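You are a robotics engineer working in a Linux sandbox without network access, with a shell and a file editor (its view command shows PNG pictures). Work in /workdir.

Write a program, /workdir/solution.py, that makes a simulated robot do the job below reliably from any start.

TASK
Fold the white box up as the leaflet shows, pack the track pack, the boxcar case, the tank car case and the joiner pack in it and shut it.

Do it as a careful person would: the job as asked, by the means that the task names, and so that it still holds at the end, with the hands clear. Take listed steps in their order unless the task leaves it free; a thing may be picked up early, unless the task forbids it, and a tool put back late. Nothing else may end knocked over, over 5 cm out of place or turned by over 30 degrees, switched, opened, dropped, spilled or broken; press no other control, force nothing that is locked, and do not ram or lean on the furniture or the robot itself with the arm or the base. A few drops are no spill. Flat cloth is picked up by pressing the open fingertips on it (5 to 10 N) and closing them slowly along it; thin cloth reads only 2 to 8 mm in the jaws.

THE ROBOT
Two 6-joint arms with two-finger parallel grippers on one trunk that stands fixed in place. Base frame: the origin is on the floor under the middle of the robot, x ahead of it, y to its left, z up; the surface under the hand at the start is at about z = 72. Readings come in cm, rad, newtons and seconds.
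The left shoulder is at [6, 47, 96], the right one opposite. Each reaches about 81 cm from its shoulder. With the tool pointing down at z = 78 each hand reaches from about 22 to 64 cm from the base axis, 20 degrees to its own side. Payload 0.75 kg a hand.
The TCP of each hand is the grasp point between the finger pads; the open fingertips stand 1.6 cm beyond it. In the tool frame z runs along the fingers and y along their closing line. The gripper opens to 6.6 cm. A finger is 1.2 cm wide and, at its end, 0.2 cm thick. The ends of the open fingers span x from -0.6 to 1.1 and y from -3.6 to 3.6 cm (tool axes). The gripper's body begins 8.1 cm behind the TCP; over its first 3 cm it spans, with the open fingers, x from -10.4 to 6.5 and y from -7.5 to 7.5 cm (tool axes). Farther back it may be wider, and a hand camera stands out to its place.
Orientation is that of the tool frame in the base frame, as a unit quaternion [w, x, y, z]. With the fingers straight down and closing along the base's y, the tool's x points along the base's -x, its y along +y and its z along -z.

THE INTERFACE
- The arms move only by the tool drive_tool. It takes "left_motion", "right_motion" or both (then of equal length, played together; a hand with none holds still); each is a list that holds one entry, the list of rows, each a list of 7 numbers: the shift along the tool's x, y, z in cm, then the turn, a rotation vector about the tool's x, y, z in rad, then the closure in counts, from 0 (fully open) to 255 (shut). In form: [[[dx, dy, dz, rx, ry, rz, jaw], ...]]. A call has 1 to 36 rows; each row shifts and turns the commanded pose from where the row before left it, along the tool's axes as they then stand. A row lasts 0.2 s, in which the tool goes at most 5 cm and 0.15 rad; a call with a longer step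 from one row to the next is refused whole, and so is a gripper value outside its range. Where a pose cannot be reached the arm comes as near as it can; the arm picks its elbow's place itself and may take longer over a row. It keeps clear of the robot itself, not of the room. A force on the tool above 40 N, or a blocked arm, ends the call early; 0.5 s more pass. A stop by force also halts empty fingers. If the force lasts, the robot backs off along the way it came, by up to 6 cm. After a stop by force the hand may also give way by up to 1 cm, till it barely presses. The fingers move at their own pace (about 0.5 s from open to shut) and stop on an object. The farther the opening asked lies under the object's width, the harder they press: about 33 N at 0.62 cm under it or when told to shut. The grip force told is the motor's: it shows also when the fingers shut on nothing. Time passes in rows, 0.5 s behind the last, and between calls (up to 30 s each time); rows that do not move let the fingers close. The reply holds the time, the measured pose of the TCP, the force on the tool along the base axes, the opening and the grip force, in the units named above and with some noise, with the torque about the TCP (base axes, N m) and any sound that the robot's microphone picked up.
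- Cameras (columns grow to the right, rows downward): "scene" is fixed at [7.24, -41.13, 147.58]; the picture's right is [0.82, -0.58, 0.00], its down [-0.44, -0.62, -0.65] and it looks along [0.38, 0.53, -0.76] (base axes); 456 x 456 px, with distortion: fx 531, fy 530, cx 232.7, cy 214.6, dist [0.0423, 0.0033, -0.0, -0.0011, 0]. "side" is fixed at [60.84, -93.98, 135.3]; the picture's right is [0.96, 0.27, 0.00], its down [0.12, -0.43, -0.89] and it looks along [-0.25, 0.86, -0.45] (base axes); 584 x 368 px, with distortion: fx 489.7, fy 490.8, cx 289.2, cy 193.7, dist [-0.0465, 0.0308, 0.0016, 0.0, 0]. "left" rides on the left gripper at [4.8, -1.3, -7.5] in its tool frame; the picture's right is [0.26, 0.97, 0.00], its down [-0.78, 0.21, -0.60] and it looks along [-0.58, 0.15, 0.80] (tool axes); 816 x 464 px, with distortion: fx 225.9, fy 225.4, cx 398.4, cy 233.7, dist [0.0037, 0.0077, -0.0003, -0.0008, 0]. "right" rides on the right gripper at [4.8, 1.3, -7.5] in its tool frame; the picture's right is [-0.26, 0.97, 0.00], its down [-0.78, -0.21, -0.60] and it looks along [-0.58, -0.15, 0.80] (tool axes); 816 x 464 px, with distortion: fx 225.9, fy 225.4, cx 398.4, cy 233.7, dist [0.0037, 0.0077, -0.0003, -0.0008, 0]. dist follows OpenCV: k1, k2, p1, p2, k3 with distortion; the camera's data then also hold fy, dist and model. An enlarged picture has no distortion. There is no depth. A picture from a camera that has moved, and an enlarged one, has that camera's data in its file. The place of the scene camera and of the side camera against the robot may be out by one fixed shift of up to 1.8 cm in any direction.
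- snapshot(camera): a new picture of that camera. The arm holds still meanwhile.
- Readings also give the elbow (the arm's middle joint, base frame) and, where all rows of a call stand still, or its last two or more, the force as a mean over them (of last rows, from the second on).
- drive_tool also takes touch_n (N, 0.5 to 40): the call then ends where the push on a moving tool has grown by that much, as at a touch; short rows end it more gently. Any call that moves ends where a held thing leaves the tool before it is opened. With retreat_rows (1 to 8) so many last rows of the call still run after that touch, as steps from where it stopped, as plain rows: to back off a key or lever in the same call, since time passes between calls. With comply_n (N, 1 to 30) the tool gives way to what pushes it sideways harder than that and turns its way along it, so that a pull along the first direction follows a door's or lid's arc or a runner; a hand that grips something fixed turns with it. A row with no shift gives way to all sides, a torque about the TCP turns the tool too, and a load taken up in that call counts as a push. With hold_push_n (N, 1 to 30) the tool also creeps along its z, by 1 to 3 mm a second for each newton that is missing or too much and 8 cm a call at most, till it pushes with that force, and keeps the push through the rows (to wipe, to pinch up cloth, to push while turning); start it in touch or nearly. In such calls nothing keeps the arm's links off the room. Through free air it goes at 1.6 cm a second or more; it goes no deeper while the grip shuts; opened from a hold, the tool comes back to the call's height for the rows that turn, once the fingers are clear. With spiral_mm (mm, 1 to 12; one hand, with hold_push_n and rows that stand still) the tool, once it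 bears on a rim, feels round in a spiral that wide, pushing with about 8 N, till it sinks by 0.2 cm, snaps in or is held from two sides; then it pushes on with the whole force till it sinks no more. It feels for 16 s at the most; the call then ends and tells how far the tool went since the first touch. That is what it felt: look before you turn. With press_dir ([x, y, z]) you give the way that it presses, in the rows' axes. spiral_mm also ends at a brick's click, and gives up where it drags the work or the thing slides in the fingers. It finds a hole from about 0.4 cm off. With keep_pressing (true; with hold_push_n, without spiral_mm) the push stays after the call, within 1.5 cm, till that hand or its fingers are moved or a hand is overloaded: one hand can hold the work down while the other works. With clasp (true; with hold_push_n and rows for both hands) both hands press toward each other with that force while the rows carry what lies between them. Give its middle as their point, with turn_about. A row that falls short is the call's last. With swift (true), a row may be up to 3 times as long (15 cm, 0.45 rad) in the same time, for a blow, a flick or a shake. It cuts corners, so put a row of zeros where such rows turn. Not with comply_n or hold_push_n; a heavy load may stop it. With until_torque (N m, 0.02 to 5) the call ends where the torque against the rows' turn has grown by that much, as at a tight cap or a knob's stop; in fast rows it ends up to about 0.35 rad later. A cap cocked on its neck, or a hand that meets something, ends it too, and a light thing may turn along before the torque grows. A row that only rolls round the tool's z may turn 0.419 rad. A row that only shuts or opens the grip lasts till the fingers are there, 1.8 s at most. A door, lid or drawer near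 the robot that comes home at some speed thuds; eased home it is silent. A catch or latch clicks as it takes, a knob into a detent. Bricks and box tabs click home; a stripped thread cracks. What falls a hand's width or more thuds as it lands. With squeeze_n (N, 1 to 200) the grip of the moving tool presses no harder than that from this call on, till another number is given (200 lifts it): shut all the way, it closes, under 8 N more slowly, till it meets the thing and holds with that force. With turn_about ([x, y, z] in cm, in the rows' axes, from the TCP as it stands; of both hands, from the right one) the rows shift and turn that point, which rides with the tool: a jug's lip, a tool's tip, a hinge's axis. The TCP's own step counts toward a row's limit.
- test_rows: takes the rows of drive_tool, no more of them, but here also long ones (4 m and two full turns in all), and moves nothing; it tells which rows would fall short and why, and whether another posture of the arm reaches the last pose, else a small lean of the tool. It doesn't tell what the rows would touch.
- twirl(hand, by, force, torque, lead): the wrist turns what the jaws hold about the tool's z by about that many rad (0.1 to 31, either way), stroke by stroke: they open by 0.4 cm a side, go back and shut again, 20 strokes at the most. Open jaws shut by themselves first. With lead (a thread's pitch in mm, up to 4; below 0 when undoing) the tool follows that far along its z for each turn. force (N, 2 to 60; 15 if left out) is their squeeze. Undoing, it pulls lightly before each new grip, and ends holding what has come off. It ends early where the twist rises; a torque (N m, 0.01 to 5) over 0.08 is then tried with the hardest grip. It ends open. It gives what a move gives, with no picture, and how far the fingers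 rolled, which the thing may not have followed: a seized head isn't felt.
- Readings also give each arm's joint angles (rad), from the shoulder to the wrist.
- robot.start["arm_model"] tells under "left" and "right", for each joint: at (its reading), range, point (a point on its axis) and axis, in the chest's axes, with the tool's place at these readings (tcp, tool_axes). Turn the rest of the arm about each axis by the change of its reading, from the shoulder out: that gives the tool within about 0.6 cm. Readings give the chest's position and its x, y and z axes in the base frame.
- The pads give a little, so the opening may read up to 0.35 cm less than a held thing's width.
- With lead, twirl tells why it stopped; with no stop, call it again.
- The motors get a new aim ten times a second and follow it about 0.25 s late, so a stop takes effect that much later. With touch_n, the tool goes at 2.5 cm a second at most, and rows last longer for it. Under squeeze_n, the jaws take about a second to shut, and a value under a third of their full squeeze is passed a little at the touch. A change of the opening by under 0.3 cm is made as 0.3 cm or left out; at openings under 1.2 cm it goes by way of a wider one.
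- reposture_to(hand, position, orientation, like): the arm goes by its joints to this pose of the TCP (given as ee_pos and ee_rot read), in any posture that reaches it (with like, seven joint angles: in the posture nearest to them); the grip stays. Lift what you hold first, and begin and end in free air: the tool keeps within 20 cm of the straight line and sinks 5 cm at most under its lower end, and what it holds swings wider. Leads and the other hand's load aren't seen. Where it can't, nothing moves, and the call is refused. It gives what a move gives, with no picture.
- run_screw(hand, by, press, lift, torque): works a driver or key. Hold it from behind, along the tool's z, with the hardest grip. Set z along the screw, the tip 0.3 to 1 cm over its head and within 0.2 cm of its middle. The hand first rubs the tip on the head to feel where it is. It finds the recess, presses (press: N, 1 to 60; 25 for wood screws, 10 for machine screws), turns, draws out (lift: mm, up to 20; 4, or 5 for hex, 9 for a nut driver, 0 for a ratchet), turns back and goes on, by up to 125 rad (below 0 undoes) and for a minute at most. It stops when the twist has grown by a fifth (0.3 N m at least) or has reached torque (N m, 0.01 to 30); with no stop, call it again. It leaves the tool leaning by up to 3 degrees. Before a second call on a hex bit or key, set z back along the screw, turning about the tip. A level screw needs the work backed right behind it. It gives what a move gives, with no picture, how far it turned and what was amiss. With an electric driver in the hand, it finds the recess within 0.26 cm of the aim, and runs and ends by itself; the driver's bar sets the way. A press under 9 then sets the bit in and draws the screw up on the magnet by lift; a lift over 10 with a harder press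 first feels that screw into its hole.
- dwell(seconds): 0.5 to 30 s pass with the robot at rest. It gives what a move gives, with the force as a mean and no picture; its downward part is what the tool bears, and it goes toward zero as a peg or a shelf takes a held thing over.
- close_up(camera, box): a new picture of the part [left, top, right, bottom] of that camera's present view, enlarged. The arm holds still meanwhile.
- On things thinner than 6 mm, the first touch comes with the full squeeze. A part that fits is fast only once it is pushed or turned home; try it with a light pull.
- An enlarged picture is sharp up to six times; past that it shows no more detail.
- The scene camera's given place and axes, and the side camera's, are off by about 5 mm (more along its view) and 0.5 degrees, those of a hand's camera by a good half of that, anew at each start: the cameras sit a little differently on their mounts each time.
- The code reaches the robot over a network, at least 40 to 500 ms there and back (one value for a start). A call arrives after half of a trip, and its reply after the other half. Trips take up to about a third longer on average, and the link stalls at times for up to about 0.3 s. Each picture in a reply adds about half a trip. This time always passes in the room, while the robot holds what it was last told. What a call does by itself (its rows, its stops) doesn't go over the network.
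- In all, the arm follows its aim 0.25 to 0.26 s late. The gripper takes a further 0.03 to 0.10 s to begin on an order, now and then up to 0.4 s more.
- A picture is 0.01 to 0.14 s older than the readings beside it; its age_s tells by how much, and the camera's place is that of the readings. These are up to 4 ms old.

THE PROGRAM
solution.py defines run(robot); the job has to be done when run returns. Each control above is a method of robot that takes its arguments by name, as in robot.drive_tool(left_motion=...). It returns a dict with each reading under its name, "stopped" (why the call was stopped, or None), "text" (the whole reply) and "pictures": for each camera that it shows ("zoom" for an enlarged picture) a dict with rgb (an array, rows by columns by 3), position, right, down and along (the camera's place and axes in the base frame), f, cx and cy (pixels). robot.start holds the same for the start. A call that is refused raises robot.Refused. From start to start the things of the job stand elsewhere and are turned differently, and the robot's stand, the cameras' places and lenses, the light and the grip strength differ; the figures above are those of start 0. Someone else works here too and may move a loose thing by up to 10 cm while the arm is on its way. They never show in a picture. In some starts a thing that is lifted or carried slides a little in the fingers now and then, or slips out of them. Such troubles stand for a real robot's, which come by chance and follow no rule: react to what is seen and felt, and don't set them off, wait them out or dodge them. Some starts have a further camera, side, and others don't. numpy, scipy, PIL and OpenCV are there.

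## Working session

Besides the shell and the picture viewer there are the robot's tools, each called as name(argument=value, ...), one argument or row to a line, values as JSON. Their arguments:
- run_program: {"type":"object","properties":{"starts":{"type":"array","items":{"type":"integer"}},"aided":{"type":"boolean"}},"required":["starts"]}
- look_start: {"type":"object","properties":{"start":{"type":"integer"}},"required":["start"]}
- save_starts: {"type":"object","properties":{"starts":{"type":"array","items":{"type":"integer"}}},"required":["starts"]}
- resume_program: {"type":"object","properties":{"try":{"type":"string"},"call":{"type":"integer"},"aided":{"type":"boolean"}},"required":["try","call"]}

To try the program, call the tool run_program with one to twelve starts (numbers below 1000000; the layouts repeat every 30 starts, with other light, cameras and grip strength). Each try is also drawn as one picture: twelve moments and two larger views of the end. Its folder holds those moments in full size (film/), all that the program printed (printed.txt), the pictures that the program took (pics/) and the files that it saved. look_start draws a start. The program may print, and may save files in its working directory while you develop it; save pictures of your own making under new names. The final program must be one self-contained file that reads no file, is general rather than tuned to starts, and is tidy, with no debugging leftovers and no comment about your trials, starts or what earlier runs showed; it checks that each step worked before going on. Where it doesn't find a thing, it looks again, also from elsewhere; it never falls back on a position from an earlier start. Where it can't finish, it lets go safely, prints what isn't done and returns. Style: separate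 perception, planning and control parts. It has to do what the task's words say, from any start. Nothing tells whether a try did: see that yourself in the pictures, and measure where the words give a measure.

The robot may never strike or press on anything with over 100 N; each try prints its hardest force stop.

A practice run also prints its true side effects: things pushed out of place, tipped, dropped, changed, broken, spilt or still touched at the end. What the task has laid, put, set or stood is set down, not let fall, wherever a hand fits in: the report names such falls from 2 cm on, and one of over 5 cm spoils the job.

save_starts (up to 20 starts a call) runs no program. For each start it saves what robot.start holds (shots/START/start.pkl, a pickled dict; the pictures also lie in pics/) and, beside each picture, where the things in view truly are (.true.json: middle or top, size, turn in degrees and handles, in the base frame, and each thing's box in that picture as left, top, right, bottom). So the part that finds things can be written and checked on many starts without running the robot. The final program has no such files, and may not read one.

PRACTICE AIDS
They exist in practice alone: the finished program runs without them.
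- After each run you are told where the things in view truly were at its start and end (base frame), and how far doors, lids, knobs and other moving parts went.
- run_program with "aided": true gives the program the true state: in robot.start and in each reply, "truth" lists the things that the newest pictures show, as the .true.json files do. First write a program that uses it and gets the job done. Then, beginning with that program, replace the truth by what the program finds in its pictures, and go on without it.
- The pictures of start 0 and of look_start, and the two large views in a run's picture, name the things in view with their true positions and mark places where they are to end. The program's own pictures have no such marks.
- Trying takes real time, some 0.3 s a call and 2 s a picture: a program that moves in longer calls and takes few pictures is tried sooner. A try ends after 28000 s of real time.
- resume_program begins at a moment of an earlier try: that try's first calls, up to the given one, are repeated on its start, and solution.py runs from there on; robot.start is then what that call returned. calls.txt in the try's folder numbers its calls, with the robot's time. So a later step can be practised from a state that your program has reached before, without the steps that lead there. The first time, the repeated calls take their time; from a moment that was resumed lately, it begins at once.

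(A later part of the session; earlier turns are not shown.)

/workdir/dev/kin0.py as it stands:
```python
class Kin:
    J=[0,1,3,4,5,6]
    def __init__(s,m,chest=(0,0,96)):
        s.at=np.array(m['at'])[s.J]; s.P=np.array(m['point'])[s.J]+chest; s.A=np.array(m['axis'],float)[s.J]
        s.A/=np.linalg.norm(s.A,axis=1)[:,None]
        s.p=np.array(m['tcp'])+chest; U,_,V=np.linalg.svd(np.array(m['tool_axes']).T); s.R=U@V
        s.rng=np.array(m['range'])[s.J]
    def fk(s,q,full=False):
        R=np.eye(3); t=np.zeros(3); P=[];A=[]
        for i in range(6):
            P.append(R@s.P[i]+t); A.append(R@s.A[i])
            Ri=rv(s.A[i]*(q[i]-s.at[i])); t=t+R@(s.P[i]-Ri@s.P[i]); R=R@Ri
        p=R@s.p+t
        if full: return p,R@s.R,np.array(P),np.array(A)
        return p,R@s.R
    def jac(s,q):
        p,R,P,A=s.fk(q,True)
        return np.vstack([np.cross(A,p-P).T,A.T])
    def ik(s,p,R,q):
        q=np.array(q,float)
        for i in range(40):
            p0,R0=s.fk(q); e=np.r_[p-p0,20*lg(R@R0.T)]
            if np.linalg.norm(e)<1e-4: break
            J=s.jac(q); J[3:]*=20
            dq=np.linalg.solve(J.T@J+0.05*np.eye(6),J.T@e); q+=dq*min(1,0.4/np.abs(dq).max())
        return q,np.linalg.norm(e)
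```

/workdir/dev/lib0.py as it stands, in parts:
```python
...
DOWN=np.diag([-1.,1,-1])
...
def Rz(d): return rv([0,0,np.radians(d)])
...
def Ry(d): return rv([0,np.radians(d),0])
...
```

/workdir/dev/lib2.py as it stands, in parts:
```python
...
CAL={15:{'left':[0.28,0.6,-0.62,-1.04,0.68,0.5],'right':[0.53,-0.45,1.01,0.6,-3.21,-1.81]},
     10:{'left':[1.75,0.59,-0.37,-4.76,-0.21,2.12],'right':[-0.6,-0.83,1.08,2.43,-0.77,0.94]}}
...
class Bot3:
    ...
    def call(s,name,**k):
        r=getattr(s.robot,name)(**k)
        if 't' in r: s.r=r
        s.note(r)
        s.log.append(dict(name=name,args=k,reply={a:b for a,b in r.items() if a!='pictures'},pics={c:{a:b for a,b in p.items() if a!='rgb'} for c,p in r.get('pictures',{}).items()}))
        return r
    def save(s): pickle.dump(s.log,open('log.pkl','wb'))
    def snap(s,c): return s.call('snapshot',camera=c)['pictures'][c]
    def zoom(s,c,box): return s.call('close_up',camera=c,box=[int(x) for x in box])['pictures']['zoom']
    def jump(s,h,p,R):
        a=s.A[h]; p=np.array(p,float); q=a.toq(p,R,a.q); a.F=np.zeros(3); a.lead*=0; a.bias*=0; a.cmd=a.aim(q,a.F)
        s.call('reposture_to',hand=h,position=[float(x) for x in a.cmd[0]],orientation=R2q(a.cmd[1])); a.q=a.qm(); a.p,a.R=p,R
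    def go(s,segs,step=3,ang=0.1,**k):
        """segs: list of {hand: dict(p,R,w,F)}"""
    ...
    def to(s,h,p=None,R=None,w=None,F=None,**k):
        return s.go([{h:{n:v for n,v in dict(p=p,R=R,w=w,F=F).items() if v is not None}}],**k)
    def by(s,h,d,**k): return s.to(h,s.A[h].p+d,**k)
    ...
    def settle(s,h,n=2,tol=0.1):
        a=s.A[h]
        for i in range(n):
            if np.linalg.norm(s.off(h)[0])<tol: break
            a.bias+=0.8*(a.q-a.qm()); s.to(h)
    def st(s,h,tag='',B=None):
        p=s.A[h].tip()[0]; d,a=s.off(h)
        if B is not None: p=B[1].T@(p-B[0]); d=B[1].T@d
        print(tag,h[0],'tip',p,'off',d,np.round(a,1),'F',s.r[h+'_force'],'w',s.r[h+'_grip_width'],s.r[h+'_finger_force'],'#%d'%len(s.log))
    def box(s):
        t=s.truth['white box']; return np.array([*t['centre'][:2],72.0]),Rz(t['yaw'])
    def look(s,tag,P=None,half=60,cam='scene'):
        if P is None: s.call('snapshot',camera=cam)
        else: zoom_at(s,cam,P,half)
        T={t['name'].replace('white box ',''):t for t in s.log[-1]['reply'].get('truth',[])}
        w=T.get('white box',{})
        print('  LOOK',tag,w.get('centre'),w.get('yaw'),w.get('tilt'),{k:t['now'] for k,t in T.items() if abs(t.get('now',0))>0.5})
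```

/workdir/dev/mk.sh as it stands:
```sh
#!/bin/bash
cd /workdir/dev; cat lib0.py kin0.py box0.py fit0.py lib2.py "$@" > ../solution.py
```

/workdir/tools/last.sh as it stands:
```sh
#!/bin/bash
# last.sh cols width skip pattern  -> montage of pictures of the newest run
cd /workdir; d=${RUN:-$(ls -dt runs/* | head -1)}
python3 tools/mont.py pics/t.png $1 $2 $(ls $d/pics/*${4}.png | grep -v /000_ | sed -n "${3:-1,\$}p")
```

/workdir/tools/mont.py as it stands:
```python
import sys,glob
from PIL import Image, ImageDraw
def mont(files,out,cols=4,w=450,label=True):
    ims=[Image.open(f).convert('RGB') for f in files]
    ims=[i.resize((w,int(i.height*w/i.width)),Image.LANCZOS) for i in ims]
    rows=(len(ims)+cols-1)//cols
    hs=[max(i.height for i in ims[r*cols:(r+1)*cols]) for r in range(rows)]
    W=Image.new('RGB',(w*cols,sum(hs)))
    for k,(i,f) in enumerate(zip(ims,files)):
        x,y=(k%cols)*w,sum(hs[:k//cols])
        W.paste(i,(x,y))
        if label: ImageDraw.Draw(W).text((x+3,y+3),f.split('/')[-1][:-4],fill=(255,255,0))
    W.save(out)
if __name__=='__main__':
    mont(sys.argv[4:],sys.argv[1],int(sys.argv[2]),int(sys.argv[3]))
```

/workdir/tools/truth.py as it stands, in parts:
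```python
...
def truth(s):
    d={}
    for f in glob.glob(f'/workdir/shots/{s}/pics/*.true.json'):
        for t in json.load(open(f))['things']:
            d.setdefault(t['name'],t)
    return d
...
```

```bash
cd /workdir
cat > dev/e13.py <<'EOF'
def straddle(b,sgn,v,top,N=10,sq=12):
    b.look('before'); B=b.box(); Rb=B[1]; W=lambda u,v,z: B[0]+B[1]@[u,v,z]
    R=Rb@Ry(0.3*sgn)@Rz(-90)@DOWN
    b.to('left',W(11.4*sgn,v,8),R,6.59); b.to('left',W(11.4*sgn,v,1.5)); b.settle('left')
    b.to('left',W(11.4*sgn,v,0.0),F=[0,0,-N],step=0.5); b.st('left','down',B)
    b.L.w=5.0; b.to('left',squeeze_n=sq); b.st('left','squeezed',B)
    w=b.r['left_grip_width']; p=b.L.p; piv=p-sgn*Rb[:,0]*w/2
    for a in np.arange(12,top+1,12):
        Q=Rb@Ry(-a*sgn)@Rb.T
        b.to('left',piv+Q@(p-piv),Q@R,ang=0.11); b.st('left','roll %d'%a,B); b.look('roll')
    b.L.w=6.59; b.to('left'); b.by('left',-b.L.R[:,2]*5,F=[0,0,0]); b.look('free'); b.call('dwell',seconds=10); b.look('later')
def run(robot):
    b=Bot3(robot,CAL[15])
    try:
        B=b.box(); W=lambda u,v,z: B[0]+B[1]@[u,v,z]; Rb=B[1]
        b.jump('right',[30,-35,100],DOWN)
        b.jump('left',W(11,2,8),Rb@Rz(-90)@DOWN)
        straddle(b,1,2,48)
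        straddle(b,-1,2,24)
    finally: b.save()
EOF
dev/mk.sh e13.py
```

```text
(no output)
```

run_program(
  starts=[15],
  aided=true,
)

```text
start 15: the program ran to its end; ended at 54 s after 38 calls; force stops 0; side effects: none; picture: runs/020_start15/film.png
truly, at the start (base frame, cm): white box middle [36.1, 13.2, 72.1], turned 12.0 degrees; track pack middle [42.5, -18.4, 73.5], turned -91.0 degrees; white box inside top [36.1, 13.4, 72.2], turned 12.0 degrees; boxcar case middle [28.5, -17.6, 73.6], turned -90.0 degrees; tank car case middle [35.5, -18.0, 73.6], turned -97.0 degrees; joiner pack middle [49.4, -18.8, 73.6], turned -99.0 degrees; packing board middle [39.0, -18.2, 72.3], turned -93.0 degrees; white box front wall middle [38.4, 2.4, 72.1], turned to -0.0 degrees (shut 90.0, open 0.0); white box left side middle [24.6, 10.9, 72.1], turned to -0.0 degrees (shut 90.0, open 0.0); white box wall top middle [38.9, -0.4, 72.1], turned to -0.0 degrees (shut 90.0, open 0.0); white box left front ear middle [26.9, 0.0, 72.1], turned to -0.0 degrees (shut 90.0, open 0.0); white box back wall middle [33.8, 24.1, 72.1], turned to -0.0 degrees (shut 90.0, open 0.0); white box right side middle [47.6, 15.6, 72.1], turned to -0.0 degrees (shut 90.0, open 0.0); white box inner wall middle [39.5, -3.1, 72.1], turned to 0.0 degrees (shut 90.0, open 0.0); white box left back ear middle [22.4, 21.6, 72.1], turned to 0.0 degrees (shut 90.0, open 0.0); white box right front ear middle [49.8, 4.7, 72.1], turned to -0.0 degrees (shut 90.0, open 0.0)
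truly, at the end (base frame, cm): white box middle [28.7, 11.5, 72.1], turned 10.0 degrees; track pack middle [42.5, -18.4, 73.5], turned -91.0 degrees; white box inside top [28.7, 11.6, 72.2], turned 10.0 degrees; boxcar case middle [28.5, -17.6, 73.6], turned -90.0 degrees; tank car case middle [35.5, -18.0, 73.6], turned -97.0 degrees; joiner pack middle [49.4, -18.8, 73.6], turned -99.0 degrees; white box left side middle [17.2, 9.5, 72.1], turned to -0.4 degrees (shut 90.0, open 0.0); white box front wall middle [30.6, 0.6, 72.1], turned to -0.2 degrees (shut 90.0, open 0.0); white box back wall middle [26.8, 22.4, 72.1], turned to -0.1 degrees (shut 90.0, open 0.0); white box wall top middle [31.1, -2.2, 72.1], turned to 0.1 degrees (shut 90.0, open 0.0); white box right side middle [40.2, 13.5, 72.2], turned to 2.0 degrees (shut 90.0, open 0.0); white box left front ear middle [19.1, -1.5, 72.1], turned to 0.2 degrees (shut 90.0, open 0.0); white box inner wall middle [31.6, -5.0, 72.1], turned to 0.1 degrees (shut 90.0, open 0.0); white box left back ear middle [15.3, 20.3, 72.1], turned to 0.5 degrees (shut 90.0, open 0.0); white box right front ear middle [42.1, 2.5, 72.2], turned to -0.0 degrees (shut 90.0, open 0.0); white box right back ear middle [38.3, 24.3, 72.3], turned to 1.2 degrees (shut 90.0, open 0.0)
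truly, parts that move: white box front wall turns from 90 (shut) to 0 (open) degrees: -0 at the start, -0.2 to 0.1 on the way, -0.2 at the end; white box left side turns from 90 (shut) to 0 (open) degrees: -0 at the start, -0.4 to -0 on the way, -0.4 at the end; white box wall top turns from 90 (shut) to 0 (open) degrees: -0 at the start, -0 to 0.1 on the way, 0.1 at the end; white box left front ear turns from 90 (shut) to 0 (open) degrees: -0 at the start, -0 to 0.2 on the way, 0.2 at the end; white box back wall turns from 90 (shut) to 0 (open) degrees: -0 at the start, -3.4 to 0.3 on the way, -0.1 at the end; white box right side turns from 90 (shut) to 0 (open) degrees: -0 at the start, -0 to 15.9 on the way, 2 at the end; white box inner wall turns from 90 (shut) to 0 (open) degrees: 0 at the start, 0 to 0.1 on the way, 0.1 at the end; white box left back ear turns from 90 (shut) to 0 (open) degrees: 0 at the start, 0 to 0.5 on the way, 0.5 at the end
  LOOK before [36.1, 13.2, 72.1] 12.0 0 {}
down l tip [10.94  2.62 -0.13] off [-0.46  0.62 -0.13] [ 1.   1.4 -0.1] F [-12.7, 9.9, 29.9] w 6.6 0.1 #8
squeezed l tip [11.08  2.58 -0.15] off [-0.32  0.58 -0.15] [1.2 1.5 0.2] F [-10.1, 6.3, 30.0] w 6.44 9.3 #9
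roll 12 l tip [10.99  2.51  0.61] off [-0.34  0.51 -0.06] [0.8 0.9 0.6] F [-2.6, 3.3, 20.2] w 6.37 9.6 #10
  LOOK roll [36.2, 13.2, 72.1] 12.0 0 {'right side': 15.9}
roll 24 l tip [10.55  2.3   1.05] off [-0.57  0.3  -0.26] [0.1 0.9 1. ] F [-2.7, 1.0, 16.5] w 5.03 0.1 #12
  LOOK roll [36.6, 13.1, 72.1] 12.0 0 {'right side': 1.5}
roll 36 l tip [10.28  2.24  1.53] off [-0.5   0.24 -0.36] [-0.3  1.   1.5] F [-2.5, 0.3, 17.6] w 4.97 0.0 #14
  LOOK roll [36.6, 13.1, 72.1] 12.0 0 {'right side': 1.5}
roll 48 l tip [9.87 2.16 1.89] off [-0.46  0.16 -0.5 ] [-1.   0.7  1.8] F [-1.4, -1.4, 23.1] w 4.86 0.0 #16
  LOOK roll [36.6, 13.1, 72.1] 12.0 0 {'right side': 1.6}
  LOOK free [33.0, 12.4, 75.5] 10.0 4 {'right side': 2.0, 'back wall': -3.3, 'lid': -2.1}
  LOOK later [32.9, 12.5, 76.0] 11.0 6 {'right side': 2.0, 'back wall': -3.4, 'lid': -2.2}
  LOOK before [32.9, 12.5, 76.0] 11.0 6 {'right side': 2.0, 'back wall': -3.4, 'lid': -2.2}
down l tip [-9.76  2.07  7.69] off [1.64 0.07 7.69] [ 1.  -3.2  0.5] F [1.7, -3.8, -2.7] w 6.56 0.1 #28
squeezed l tip [-9.77  2.07  7.71] off [1.63 0.07 7.71] [ 1.  -3.2  0.5] F [1.3, -4.4, -3.3] w 4.97 0.1 #29
roll 12 l tip [-8.81  1.75  8.34] off [ 2.53 -0.25  7.82] [ 1.3 -7.1  1.7] F [-4.9, 6.4, 1.3] w 4.97 0.0 #30
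  LOOK roll [28.7, 11.5, 72.1] 10.0 0 {'right side': 2.0, 'right back ear': 1.2}
roll 24 l tip [-8.52  1.77  8.22] off [ 2.67 -0.23  7.21] [ 2.7 -8.5  2.8] F [-5.6, 7.3, 1.8] w 4.97 0.1 #32
  LOOK roll [28.7, 11.5, 72.1] 10.0 0 {'right side': 2.0, 'right back ear': 1.2}
  LOOK free [28.7, 11.5, 72.1] 10.0 0 {'right side': 2.0, 'right back ear': 1.2}
  LOOK later [28.7, 11.5, 72.1] 10.0 0 {'right side': 2.0, 'right back ear': 1.2}
```

```bash
cd /workdir && tools/last.sh 4 400 '2,9' 'scene*'
```

```text
(no output)
```

View /workdir/pics/t.png

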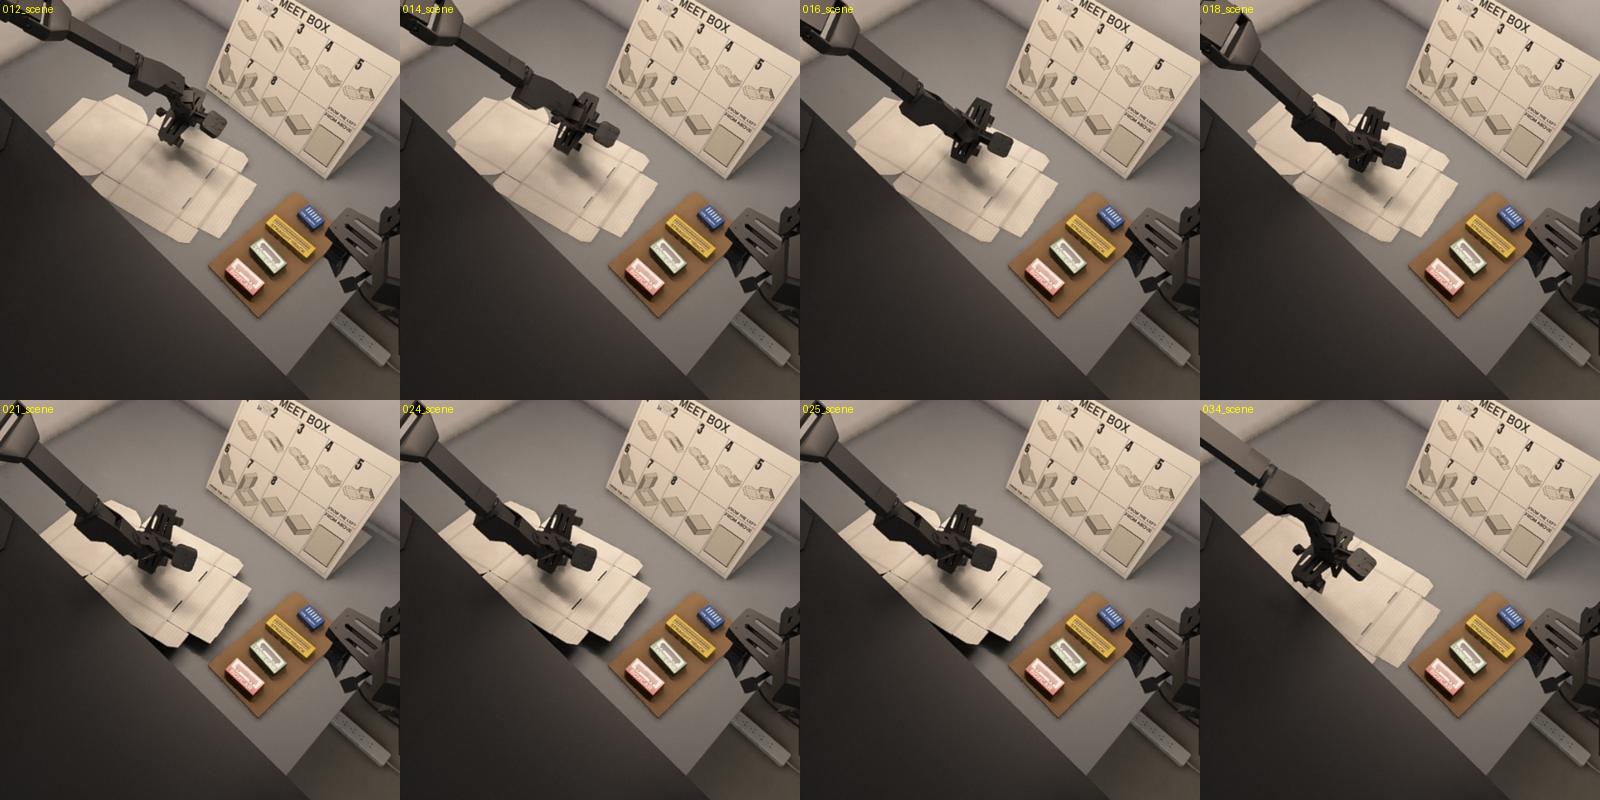

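```bash
cd /workdir
cat > dev/e13.py <<'EOF'
def straddle(b,sgn,v,top,N=10,sq=12,ang=0.14):
    b.look('before'); B=b.box(); Rb=B[1]; W=lambda u,v,z: B[0]+B[1]@[u,v,z]
    R=Rb@Ry(0.0*sgn)@Rz(-90)@DOWN
    b.to('left',W(11.5*sgn,v,8),R,6.59); b.to('left',W(11.5*sgn,v,1.5)); b.settle('left')
    b.to('left',W(11.5*sgn,v,0.0),F=[0,0,-N],step=0.5); b.st('left','down',B)
    b.L.w=4.8; b.to('left',squeeze_n=sq); b.st('left','squeezed',B)
    w=b.r['left_grip_width']; p=b.L.p; piv=p-sgn*Rb[:,0]*w/2
    segs=[]
    for a in np.arange(7,top+1,7):
        Q=Rb@Ry(-a*sgn)@Rb.T
        segs.append({'left':dict(p=piv+Q@(p-piv),R=Q@R)})
    b.go(segs,ang=ang); b.st('left','roll %d'%a,B); b.look('roll'); b.zoom('left',[280,110,540,260]); b.look('roll'); b.call('dwell',seconds=2); b.look('held')
    b.by('left',[0,0,0.7],F=[0,0,0]); b.L.w=6.59; b.to('left'); b.by('left',[0,0,5]); b.look('free'); b.call('dwell',seconds=10); b.look('later')
def slide(b,d):
    b.look('before'); B=b.box(); Rb=B[1]; W=lambda u,v,z: B[0]+B[1]@[u,v,z]
    b.to('left',W(0,5,8),Rb@Rz(-90)@DOWN,6.59); b.to('left',W(0,5,1)); b.to('left',W(0,5,0.1),F=[0,0,-6],step=0.5); b.by('left',d,step=1.5); b.by('left',[0,0,5],F=[0,0,0])
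def run(robot):
    b=Bot3(robot,CAL[15])
    try:
        B=b.box(); W=lambda u,v,z: B[0]+B[1]@[u,v,z]; Rb=B[1]
        b.jump('right',[30,-35,100],DOWN)
        b.jump('left',W(11,2,8),Rb@Rz(-90)@DOWN)
        straddle(b,1,2,35,12,20)
        slide(b,[5,0,0])
        straddle(b,-1,2,35,10,12)
    finally: b.save()
EOF
dev/mk.sh e13.py
```

```text
(no output)
```

run_program(
  starts=[15],
  aided=true,
)

```text
start 15: the program ran to its end; ended at 67 s after 43 calls; force stops 0; side effects: none; picture: runs/021_start15/film.png
truly, at the start (base frame, cm): white box middle [36.1, 13.2, 72.1], turned 12.0 degrees; track pack middle [42.5, -18.4, 73.5], turned -91.0 degrees; white box inside top [36.1, 13.4, 72.2], turned 12.0 degrees; boxcar case middle [28.5, -17.6, 73.6], turned -90.0 degrees; tank car case middle [35.5, -18.0, 73.6], turned -97.0 degrees; joiner pack middle [49.4, -18.8, 73.6], turned -99.0 degrees; packing board middle [39.0, -18.2, 72.3], turned -93.0 degrees; white box front wall middle [38.4, 2.4, 72.1], turned to -0.0 degrees (shut 90.0, open 0.0); white box left side middle [24.6, 10.9, 72.1], turned to -0.0 degrees (shut 90.0, open 0.0); white box wall top middle [38.9, -0.4, 72.1], turned to -0.0 degrees (shut 90.0, open 0.0); white box left front ear middle [26.9, 0.0, 72.1], turned to -0.0 degrees (shut 90.0, open 0.0); white box back wall middle [33.8, 24.1, 72.1], turned to -0.0 degrees (shut 90.0, open 0.0); white box right side middle [47.6, 15.6, 72.1], turned to -0.0 degrees (shut 90.0, open 0.0); white box inner wall middle [39.5, -3.1, 72.1], turned to 0.0 degrees (shut 90.0, open 0.0); white box left back ear middle [22.4, 21.6, 72.1], turned to 0.0 degrees (shut 90.0, open 0.0); white box right front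 ear middle [49.8, 4.7, 72.1], turned to -0.0 degrees (shut 90.0, open 0.0)
truly, at the end (base frame, cm): white box middle [40.6, 12.3, 72.1], turned 12.0 degrees; track pack middle [42.5, -18.4, 73.5], turned -91.0 degrees; white box inside top [40.6, 12.4, 72.2], turned 12.0 degrees; boxcar case middle [28.5, -17.6, 73.6], turned -90.0 degrees; tank car case middle [35.5, -18.0, 73.6], turned -97.0 degrees; joiner pack middle [49.4, -18.8, 73.6], turned -99.0 degrees; white box left side middle [29.2, 9.8, 72.2], turned to 1.3 degrees (shut 90.0, open 0.0); white box left back ear middle [26.9, 20.6, 72.2], turned to 0.4 degrees (shut 90.0, open 0.0); white box back wall middle [38.3, 23.1, 72.1], turned to 0.1 degrees (shut 90.0, open 0.0); white box left front ear middle [31.5, -1.1, 72.2], turned to 0.2 degrees (shut 90.0, open 0.0); white box front wall middle [42.9, 1.4, 72.1], turned to 0.2 degrees (shut 90.0, open 0.0); white box wall top middle [43.5, -1.3, 72.1], turned to -0.1 degrees (shut 90.0, open 0.0); white box left lid wing middle [25.4, 31.6, 72.1], turned to 0.0 degrees (shut 90.0, open 0.0); white box inner wall middle [44.1, -4.1, 72.1], turned to -0.1 degrees (shut 90.0, open 0.0); white box right side middle [52.1, 14.7, 72.1], turned to 0.8 degrees (shut 90.0, open 0.0); white box lid middle [36.0, 33.5, 72.1], turned to -0.1 degrees (shut 90.0, open 0.0)
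truly, parts that move: white box front wall turns from 90 (shut) to 0 (open) degrees: -0 at the start, -0 to 0.3 on the way, 0.2 at the end; white box left side turns from 90 (shut) to 0 (open) degrees: -0 at the start, -0 to 1.7 on the way, 1.3 at the end; white box wall top turns from 90 (shut) to 0 (open) degrees: -0 at the start, -0.1 to -0 on the way, -0.1 at the end; white box left front ear turns from 90 (shut) to 0 (open) degrees: -0 at the start, -0 to 0.2 on the way, 0.2 at the end; white box back wall turns from 90 (shut) to 0 (open) degrees: -0 at the start, -0 to 0.3 on the way, 0.1 at the end; white box right side turns from 90 (shut) to 0 (open) degrees: -0 at the start, -0 to 1 on the way, 0.8 at the end; white box inner wall turns from 90 (shut) to 0 (open) degrees: 0 at the start, -0.1 to 0 on the way, -0.1 at the end; white box left back ear turns from 90 (shut) to 0 (open) degrees: 0 at the start, 0 to 0.4 on the way, 0.4 at the end
  LOOK before [36.1, 13.2, 72.1] 12.0 0 {}
down l tip [11.13  2.43 -0.1 ] off [-0.37  0.43 -0.1 ] [ 0.5  0.8 -0.2] F [-8.3, 6.2, 31.0] w 6.6 0.1 #7
squeezed l tip [11.1   2.39 -0.11] off [-0.4   0.39 -0.11] [ 0.5  0.8 -0.1] F [-10.0, 5.2, 32.4] w 6.32 18.2 #8
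roll 35 l tip [10.15  2.19  1.41] off [-0.78  0.19 -0.4 ] [-0.9  1.4  1.3] F [0.7, -4.6, 17.9] w 4.67 0.2 #9
  LOOK roll [36.5, 13.2, 72.1] 12.0 0 {'right side': 1.0}
  LOOK roll [36.5, 13.2, 72.1] 12.0 0 {'right side': 1.0}
  LOOK held [36.5, 13.2, 72.1] 12.0 0 {'right side': 1.0}
  LOOK free [36.4, 13.3, 72.1] 12.0 0 {'right side': 1.0}
  LOOK later [36.4, 13.3, 72.1] 12.0 0 {'right side': 1.0}
  LOOK before [36.4, 13.3, 72.1] 12.0 0 {'right side': 1.0}
  LOOK before [40.6, 12.3, 72.1] 12.0 0 {'right side': 0.8}
down l tip [-11.62   2.45   0.05] off [-0.12  0.45  0.05] [0.7 0.4 0.3] F [-7.2, 8.7, 30.4] w 6.54 0.1 #30
squeezed l tip [-11.41   2.42   0.03] off [0.09 0.42 0.03] [0.6 0.2 0.3] F [-2.8, 6.1, 30.9] w 6.06 9.7 #31
roll 35 l tip [-10.22   2.57   1.36] off [ 0.73  0.57 -0.38] [ 0.9 -0.9 -0.3] F [-4.8, 6.9, 22.8] w 4.58 0.0 #32
  LOOK roll [40.6, 12.3, 72.1] 12.0 0 {'left side': 1.7, 'right side': 0.8}
  LOOK roll [40.6, 12.3, 72.1] 12.0 0 {'left side': 1.7, 'right side': 0.8}
  LOOK held [40.6, 12.3, 72.1] 12.0 0 {'left side': 1.7, 'right side': 0.8}
  LOOK free [40.6, 12.3, 72.1] 12.0 0 {'left side': 1.3, 'right side': 0.8}
  LOOK later [40.6, 12.3, 72.1] 12.0 0 {'left side': 1.3, 'right side': 0.8}
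```

```bash
cd /workdir && cat > dev/e14.py <<'EOF'
def straddle(b,sgn,v,top,N=10,sq=12,ang=0.14):
    b.look('before'); B=b.box(); Rb=B[1]; W=lambda u,v,z: B[0]+B[1]@[u,v,z]
    R=Rb@Ry(0.0*sgn)@Rz(-90)@DOWN
    b.to('left',W(11.5*sgn,v,8),R,6.59); b.to('left',W(11.5*sgn,v,1.5)); b.settle('left')
    b.to('left',W(11.5*sgn,v,0.0),F=[0,0,-N],step=0.5); b.st('left','down',B)
    b.L.w=4.8; b.to('left',squeeze_n=sq); b.st('left','squeezed',B)
    w=b.r['left_grip_width']; p=b.L.p; piv=p-sgn*Rb[:,0]*w/2
    for a in (0,6,12,12,12,15,18,21,24,27):
        Q=Rb@Ry(-a*sgn)@Rb.T
        b.to('left',piv+Q@(p-piv),Q@R,ang=ang); b.st('left','roll %d'%a,B); b.zoom('left',[405,175,541,252]); print('   ',b.truth['right side']['now'])
    b.by('left',[0,0,0.7],F=[0,0,0]); b.L.w=6.59; b.to('left'); b.by('left',[0,0,5]); b.look('free')
def run(robot):
    b=Bot3(robot,CAL[15])
    try:
        B=b.box(); W=lambda u,v,z: B[0]+B[1]@[u,v,z]; Rb=B[1]
        b.jump('right',[30,-35,100],DOWN)
        b.jump('left',W(11,2,8),Rb@Rz(-90)@DOWN)
        straddle(b,1,2,35,10,12)
    finally: b.save()
EOF
dev/mk.sh e14.py
```

```text
(no output)
```

run_program(
  starts=[15],
  aided=true,
)

```text
start 15: the program ran to its end; ended at 27 s after 33 calls; force stops 0; side effects: none; picture: runs/022_start15/film.png
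truly, at the start (base frame, cm): white box middle [36.1, 13.2, 72.1], turned 12.0 degrees; track pack middle [42.5, -18.4, 73.5], turned -91.0 degrees; white box inside top [36.1, 13.4, 72.2], turned 12.0 degrees; boxcar case middle [28.5, -17.6, 73.6], turned -90.0 degrees; tank car case middle [35.5, -18.0, 73.6], turned -97.0 degrees; joiner pack middle [49.4, -18.8, 73.6], turned -99.0 degrees; packing board middle [39.0, -18.2, 72.3], turned -93.0 degrees; white box front wall middle [38.4, 2.4, 72.1], turned to -0.0 degrees (shut 90.0, open 0.0); white box left side middle [24.6, 10.9, 72.1], turned to -0.0 degrees (shut 90.0, open 0.0); white box wall top middle [38.9, -0.4, 72.1], turned to -0.0 degrees (shut 90.0, open 0.0); white box left front ear middle [26.9, 0.0, 72.1], turned to -0.0 degrees (shut 90.0, open 0.0); white box back wall middle [33.8, 24.1, 72.1], turned to -0.0 degrees (shut 90.0, open 0.0); white box right side middle [47.6, 15.6, 72.1], turned to -0.0 degrees (shut 90.0, open 0.0); white box inner wall middle [39.5, -3.1, 72.1], turned to 0.0 degrees (shut 90.0, open 0.0); white box left back ear middle [22.4, 21.6, 72.1], turned to 0.0 degrees (shut 90.0, open 0.0); white box right front ear middle [49.8, 4.7, 72.1], turned to -0.0 degrees (shut 90.0, open 0.0)
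truly, at the end (base frame, cm): white box middle [36.7, 13.1, 72.1], turned 12.0 degrees; track pack middle [42.5, -18.4, 73.5], turned -91.0 degrees; white box inside top [36.6, 13.3, 72.2], turned 12.0 degrees; boxcar case middle [28.5, -17.6, 73.6], turned -90.0 degrees; tank car case middle [35.5, -18.0, 73.6], turned -97.0 degrees; joiner pack middle [49.4, -18.8, 73.6], turned -99.0 degrees; white box right side middle [48.1, 15.6, 72.1], turned to 1.1 degrees (shut 90.0, open 0.0); white box right back ear middle [45.8, 26.3, 72.2], turned to 0.2 degrees (shut 90.0, open 0.0); white box back wall middle [34.4, 24.0, 72.1], turned to 0.0 degrees (shut 90.0, open 0.0); white box right front ear middle [50.4, 4.7, 72.1], turned to -0.0 degrees (shut 90.0, open 0.0); white box front wall middle [39.0, 2.3, 72.1], turned to 0.1 degrees (shut 90.0, open 0.0); white box wall top middle [39.5, -0.5, 72.1], turned to -0.0 degrees (shut 90.0, open 0.0); white box right lid wing middle [42.7, 37.0, 72.1], turned to 0.0 degrees (shut 90.0, open 0.0); white box inner wall middle [40.1, -3.2, 72.1], turned to -0.0 degrees (shut 90.0, open 0.0); white box left side middle [25.2, 10.7, 72.1], turned to 0.1 degrees (shut 90.0, open 0.0); white box lid middle [32.2, 34.4, 72.1], turned to -0.0 degrees (shut 90.0, open 0.0)
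truly, parts that move: white box front wall turns from 90 (shut) to 0 (open) degrees: -0 at the start, -0 to 0.1 on the way, 0.1 at the end; white box left side turns from 90 (shut) to 0 (open) degrees: -0 at the start, -0 to 0.1 on the way, 0.1 at the end; white box wall top turns from 90 (shut) to 0 (open) degrees: -0 at the start, -0 to -0 on the way, -0 at the end; white box left front ear turns from 90 (shut) to 0 (open) degrees: -0 at the start, -0 to -0 on the way, -0 at the end; white box back wall turns from 90 (shut) to 0 (open) degrees: -0 at the start, -0 to 0.2 on the way, 0 at the end; white box right side turns from 90 (shut) to 0 (open) degrees: -0 at the start, -0 to 15.7 on the way, 1.1 at the end; white box inner wall turns from 90 (shut) to 0 (open) degrees: 0 at the start, 0 to 0 on the way, -0 at the end; white box left back ear turns from 90 (shut) to 0 (open) degrees: 0 at the start, 0 to 0 on the way, 0 at the end
  LOOK before [36.1, 13.2, 72.1] 12.0 0 {}
down l tip [11.2   2.57 -0.1 ] off [-0.3   0.57 -0.1 ] [1.  1.1 0.1] F [-14.7, 9.3, 28.7] w 6.6 0.1 #8
squeezed l tip [11.11  2.49 -0.15] off [-0.39  0.49 -0.15] [1.  1.6 0.1] F [-9.2, 6.2, 29.8] w 6.32 8.8 #9
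roll 0 l tip [11.11  2.48 -0.15] off [-0.39  0.48 -0.15] [1.  1.6 0.2] F [-13.3, 9.0, 28.8] w 6.31 9.6 #10
    0.2
roll 6 l tip [11.11  2.45  0.25] off [-0.38  0.45 -0.08] [0.8 1.  0.3] F [1.3, 0.2, 19.9] w 6.28 9.3 #12
    8.3
roll 12 l tip [11.06  2.41  0.61] off [-0.37  0.41 -0.05] [0.6 1.2 0.6] F [1.1, -0.6, 17.4] w 6.25 8.9 #14
    15.3
roll 12 l tip [11.07  2.41  0.62] off [-0.36  0.41 -0.03] [0.9 1.  0.6] F [0.9, 0.0, 19.7] w 6.24 9.6 #16
    15.6
roll 12 l tip [11.07  2.4   0.62] off [-0.36  0.4  -0.03] [0.9 0.9 0.6] F [0.0, 0.7, 19.5] w 6.23 9.7 #18
    15.7
roll 15 l tip [10.73  2.32  0.64] off [-0.66  0.32 -0.18] [0.5 1.  0.9] F [-3.5, 1.4, 14.8] w 4.99 0.1 #20
    1.1
roll 18 l tip [10.64  2.26  0.7 ] off [-0.71  0.26 -0.28] [0.1 0.9 0.9] F [0.5, -1.8, 15.4] w 4.68 0.0 #22
    1.1
roll 21 l tip [10.6   2.28  0.85] off [-0.69  0.28 -0.28] [0.3 1.3 1.1] F [-0.5, -1.3, 16.4] w 4.66 0.1 #24
    1.1
roll 24 l tip [10.57  2.25  0.97] off [-0.66  0.25 -0.31] [-0.1  1.1  1.3] F [-1.5, -1.6, 16.5] w 4.66 0.1 #26
    1.1
roll 27 l tip [10.54  2.22  1.08] off [-0.61  0.22 -0.36] [-0.2  1.2  1.3] F [-1.4, -1.2, 16.2] w 4.64 0.1 #28
    1.1
  LOOK free [36.7, 13.1, 72.1] 12.0 0 {'right side': 1.1}
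```

```bash
cd /workdir && tools/last.sh 4 450 '1,8' 'zoom*'
```

```text
(no output)
```

View /workdir/pics/t.png

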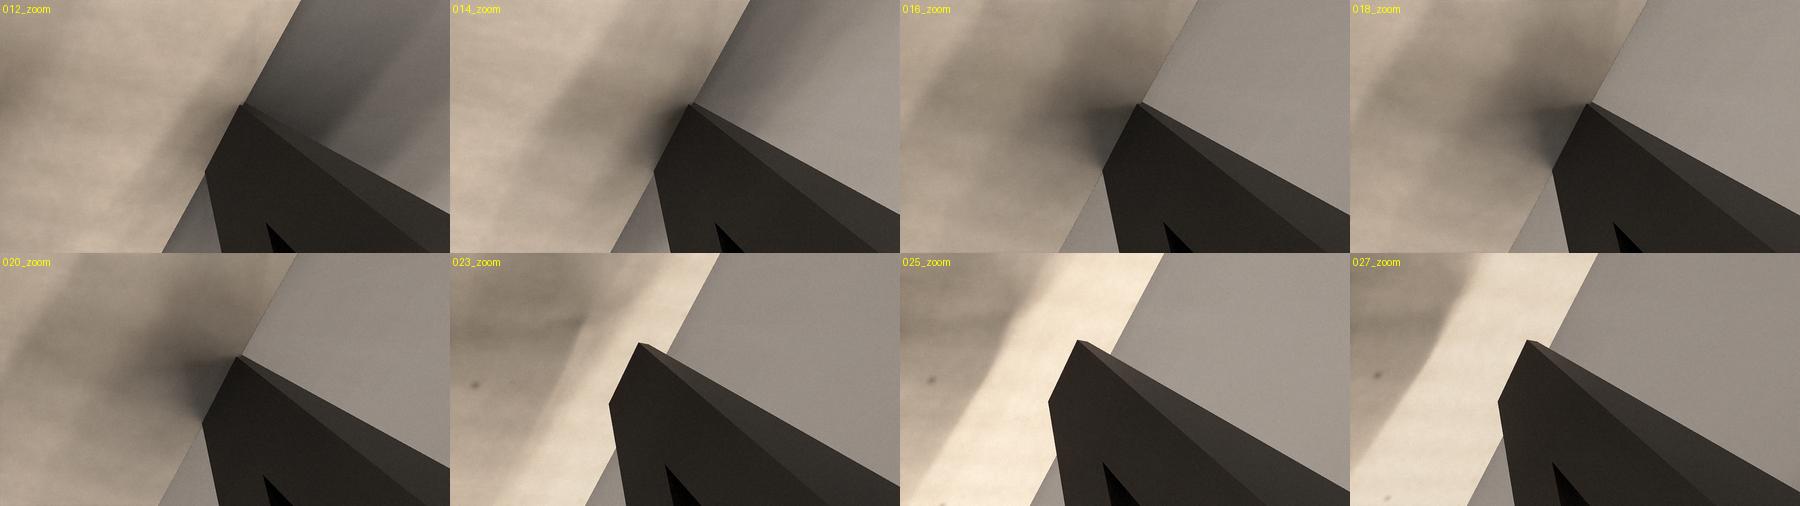

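```bash
cd /workdir && cat > dev/e14.py <<'EOF'
def straddle(b,sgn,v,top,N=10,sq=12,uc=11.5,ang=0.14):
    b.look('before'); B=b.box(); Rb=B[1]; W=lambda u,v,z: B[0]+B[1]@[u,v,z]
    R=Rb@Ry(0.0*sgn)@Rz(-90)@DOWN
    b.to('left',W(uc*sgn,v,4),R,6.59); b.to('left',W(uc*sgn,v,1.5)); b.settle('left')
    b.to('left',W(uc*sgn,v,0.0),F=[0,0,-N],step=0.5)
    b.L.w=4.0; b.to('left',squeeze_n=sq); b.st('left','squeezed %s'%[N,sq],B)
    w=b.r['left_grip_width']; p=b.L.p; piv=p-sgn*Rb[:,0]*w/2; o=[]
    for a in (6,9,12,15,18,21,24,28,32,36):
        Q=Rb@Ry(-a*sgn)@Rb.T
        b.to('left',piv+Q@(p-piv),Q@R,ang=ang); b.snap('left'); n=b.truth['right side']['now']
        o.append((a,n,b.r['left_grip_width'],b.r['left_finger_force'],round(float(np.dot(b.r['left_torque'],Rb[:,1])),2)))
        if n<4: break
    print(o)
    b.by('left',[0,0,0.7],F=[0,0,0]); b.L.w=6.59; b.to('left'); b.by('left',[0,0,3])
def run(robot):
    b=Bot3(robot,CAL[15])
    try:
        B=b.box(); W=lambda u,v,z: B[0]+B[1]@[u,v,z]; Rb=B[1]
        b.jump('right',[30,-35,100],DOWN)
        b.jump('left',W(11,2,8),Rb@Rz(-90)@DOWN)
        for N,sq in ((10,7),(13,20),(10,12),(13,30),(6,12),(6,7)):
            straddle(b,1,2,35,N,sq)
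    finally: b.save()
EOF
dev/mk.sh e14.py
```

```text
(no output)
```

run_program(
  starts=[15],
  aided=true,
)

```text
start 15: the program ran to its end; ended at 136 s after 164 calls; force stops 1, the hardest at 40 N; side effects: none; picture: runs/023_start15/film.png
truly, at the start (base frame, cm): white box middle [36.1, 13.2, 72.1], turned 12.0 degrees; track pack middle [42.5, -18.4, 73.5], turned -91.0 degrees; white box inside top [36.1, 13.4, 72.2], turned 12.0 degrees; boxcar case middle [28.5, -17.6, 73.6], turned -90.0 degrees; tank car case middle [35.5, -18.0, 73.6], turned -97.0 degrees; joiner pack middle [49.4, -18.8, 73.6], turned -99.0 degrees; packing board middle [39.0, -18.2, 72.3], turned -93.0 degrees; white box front wall middle [38.4, 2.4, 72.1], turned to -0.0 degrees (shut 90.0, open 0.0); white box left side middle [24.6, 10.9, 72.1], turned to -0.0 degrees (shut 90.0, open 0.0); white box wall top middle [38.9, -0.4, 72.1], turned to -0.0 degrees (shut 90.0, open 0.0); white box left front ear middle [26.9, 0.0, 72.1], turned to -0.0 degrees (shut 90.0, open 0.0); white box back wall middle [33.8, 24.1, 72.1], turned to -0.0 degrees (shut 90.0, open 0.0); white box right side middle [47.6, 15.6, 72.1], turned to -0.0 degrees (shut 90.0, open 0.0); white box inner wall middle [39.5, -3.1, 72.1], turned to 0.0 degrees (shut 90.0, open 0.0); white box left back ear middle [22.4, 21.6, 72.1], turned to 0.0 degrees (shut 90.0, open 0.0); white box right front ear middle [49.8, 4.7, 72.1], turned to -0.0 degrees (shut 90.0, open 0.0)
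truly, at the end (base frame, cm): white box middle [35.1, 12.4, 72.1], turned 15.0 degrees; track pack middle [42.5, -18.4, 73.5], turned -91.0 degrees; white box inside top [35.0, 12.5, 72.2], turned 15.0 degrees; boxcar case middle [28.5, -17.6, 73.6], turned -90.0 degrees; tank car case middle [35.5, -18.0, 73.6], turned -97.0 degrees; joiner pack middle [49.4, -18.8, 73.6], turned -99.0 degrees; white box right side middle [45.8, 15.3, 73.7], turned to 37.8 degrees (shut 90.0, open 0.0); white box right back ear middle [43.0, 25.9, 73.7], turned to 0.1 degrees (shut 90.0, open 0.0); white box right front ear middle [48.7, 4.5, 73.7], turned to 0.1 degrees (shut 90.0, open 0.0); white box back wall middle [32.2, 23.1, 72.1], turned to -0.0 degrees (shut 90.0, open 0.0); white box front wall middle [37.9, 1.7, 72.1], turned to 0.4 degrees (shut 90.0, open 0.0); white box wall top middle [38.7, -1.0, 72.1], turned to 0.1 degrees (shut 90.0, open 0.0); white box right lid wing middle [39.8, 36.6, 72.1], turned to 0.2 degrees (shut 90.0, open 0.0); white box inner wall middle [39.4, -3.7, 72.2], turned to 0.1 degrees (shut 90.0, open 0.0); white box lid middle [29.4, 33.4, 72.1], turned to 0.0 degrees (shut 90.0, open 0.0); white box left side middle [23.8, 9.4, 72.1], turned to 0.7 degrees (shut 90.0, open 0.0)
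truly, parts that move: white box front wall turns from 90 (shut) to 0 (open) degrees: -0 at the start, -0 to 0.4 on the way, 0.4 at the end; white box left side turns from 90 (shut) to 0 (open) degrees: -0 at the start, -0 to 1 on the way, 0.7 at the end; white box wall top turns from 90 (shut) to 0 (open) degrees: -0 at the start, -0.1 to 0.1 on the way, 0.1 at the end; white box left front ear turns from 90 (shut) to 0 (open) degrees: -0 at the start, -0 to -0 on the way, -0 at the end; white box back wall turns from 90 (shut) to 0 (open) degrees: -0 at the start, -0 to 0.3 on the way, -0 at the end; white box right side turns from 90 (shut) to 0 (open) degrees: -0 at the start, -0 to 74.3 on the way, 37.8 at the end; white box inner wall turns from 90 (shut) to 0 (open) degrees: 0 at the start, -0.1 to 0.1 on the way, 0.1 at the end; white box left back ear turns from 90 (shut) to 0 (open) degrees: 0 at the start, 0 to 0 on the way, 0 at the end
3, 5.0, 29.1] w 6.17 17.7 #21
[(6, 8.3, 6.14, 16.7, 0.82), (9, 11.1, 4.91, 19.1, 0.56), (12, 13.8, 4.91, 19.1, 0.58), (15, 16.6, 4.91, 18.7, 0.58), (18, 19.7, 4.91, 18.6, 0.51), (21, 22.6, 4.9, 18.9, 0.49), (24, 25.8, 4.9, 19.0, 0.44), (28, 29.6, 4.9, 18.4, 0.32), (32, 33.5, 4.78, 18.7, 0.32), (36, 37.7, 4.68, 18.6, 0.38)]
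  LOOK before [36.0, 13.0, 72.1] 13.0 0 {'right side': 14.6}
squeezed [10, 12] l tip [10.96  2.4  -0.12] off [-0.54  0.4  -0.12] [ 0.5  1.1 -0. ] F [0.7, -0.7, 23.5] w 6.02 9.7 #51
[(6, 22.8, 5.92, 7.7, 0.36), (9, 25.9, 5.3, 7.7, 0.23), (12, 27.6, 4.79, 8.7, 0.36), (15, 30.8, 4.75, 9.6, 0.4), (18, 33.7, 4.72, 9.6, 0.27), (21, 36.7, 4.7, 10.0, 0.25), (24, 39.7, 4.69, 9.4, 0.13), (28, 43.8, 4.68, 9.7, 0.24), (32, 47.9, 4.64, 10.0, 0.24), (36, 51.6, 4.63, 9.2, 0.25)]
STOP stopped in row 2 (left hand): the held thing left the tool; the commanded pose is now the measured one
  LOOK before [35.5, 12.9, 72.1] 14.0 0 {'right side': 24.6, 'left side': 1.0}
STOP stopped in row 1 (left hand): the force on the tool passed its limit at 40 N (the readings are from after the stop); the commanded pose is now the measured one
squeezed [13, 30] l tip [11.35  2.2  -0.06] off [0. 0. 0.] [0. 0. 0.] F [4.5, -3.5, 0.3] w 5.4 0.0 #81
[(6, 33.9, 4.01, 0.1, 0.09), (9, 27.9, 4.0, 0.0, 0.08), (12, 25.7, 4.0, 0.0, 0.07), (15, 25.7, 4.0, 0.0, 0.06), (18, 25.7, 4.0, 0.0, 0.05), (21, 25.7, 4.0, 0.0, 0.07), (24, 25.7, 4.0, 0.0, 0.03), (28, 25.7, 4.0, 0.1, -0.02), (32, 25.7, 4.0, 0.0, 0.08), (36, 25.7, 4.0, 0.1, 0.1)]
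  LOOK before [35.1, 12.4, 72.1] 14.0 0 {'right side': 25.7, 'left side': 0.7}
squeezed [6, 12] l tip [11.1   2.06 -0.06] off [-0.4   0.06 -0.06] [ 0.5  0.9 -0.2] F [-7.0, 4.0, 19.2] w 5.54 9.7 #111
[(6, 34.2, 5.28, 6.2, 0.4), (9, 36.7, 4.31, 8.5, 0.26), (12, 39.7, 4.3, 8.4, 0.33), (15, 43.2, 4.3, 7.4, 0.26), (18, 46.1, 4.27, 7.3, 0.27), (21, 49.2, 4.26, 6.8, 0.26), (24, 52.4, 4.24, 5.4, 0.23), (28, 56.6, 4.22, 5.3, 0.18), (32, 60.9, 4.18, 3.6, 0.18), (36, 64.8, 4.18, 3.9, 0.19)]
  LOOK before [35.2, 12.4, 72.1] 15.0 0 {'right side': 32.3, 'left side': 0.8}
squeezed [6, 7] l tip [10.97  1.97 -0.07] off [-0.53 -0.03 -0.07] [ 0.2  0.7 -0.2] F [-3.4, 0.4, 16.1] w 4.94 5.4 #141
[(6, 46.5, 4.14, 3.0, 0.19), (9, 49.7, 4.1, 1.8, 0.37), (12, 53.3, 4.07, 0.7, 0.31), (15, 56.3, 4.06, 0.4, 0.29), (18, 58.8, 4.06, 0.5, 0.29), (21, 61.7, 4.06, 0.0, 0.34), (24, 64.4, 4.06, 0.1, 0.26), (28, 67.9, 4.06, 0.0, 0.21), (32, 70.7, 4.06, 0.3, 0.19), (36, 74.3, 4.04, 0.1, 0.29)]
```

```bash
cd /workdir && head -6 runs/023_start15/printed.txt
```

```text
  LOOK before [36.1, 13.2, 72.1] 12.0 0 {}
squeezed [10, 7] l tip [11.22  2.2  -0.11] off [-0.28  0.2  -0.11] [0.3 1.1 0. ] F [-12.6, 8.9, 25.8] w 6.18 8.9 #9
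[(6, 1.0, 5.26, 1.6, 0.49)]
  LOOK before [36.7, 13.2, 72.1] 12.0 0 {'right side': 1.0}
squeezed [13, 20] l tip [11.19  2.46 -0.16] off [-0.31  0.46 -0.16] [ 0.9  1.3 -0. ] F [-7.3, 5.0, 29.1] w 6.17 17.7 #21
[(6, 8.3, 6.14, 16.7, 0.82), (9, 11.1, 4.91, 19.1, 0.56), (12, 13.8, 4.91, 19.1, 0.58), (15, 16.6, 4.91, 18.7, 0.58), (18, 19.7, 4.91, 18.6, 0.51), (21, 22.6, 4.9, 18.9, 0.49), (24, 25.8, 4.9, 19.0, 0.44), (28, 29.6, 4.9, 18.4, 0.32), (32, 33.5, 4.78, 18.7, 0.32), (36, 37.7, 4.68, 18.6, 0.38)]
```

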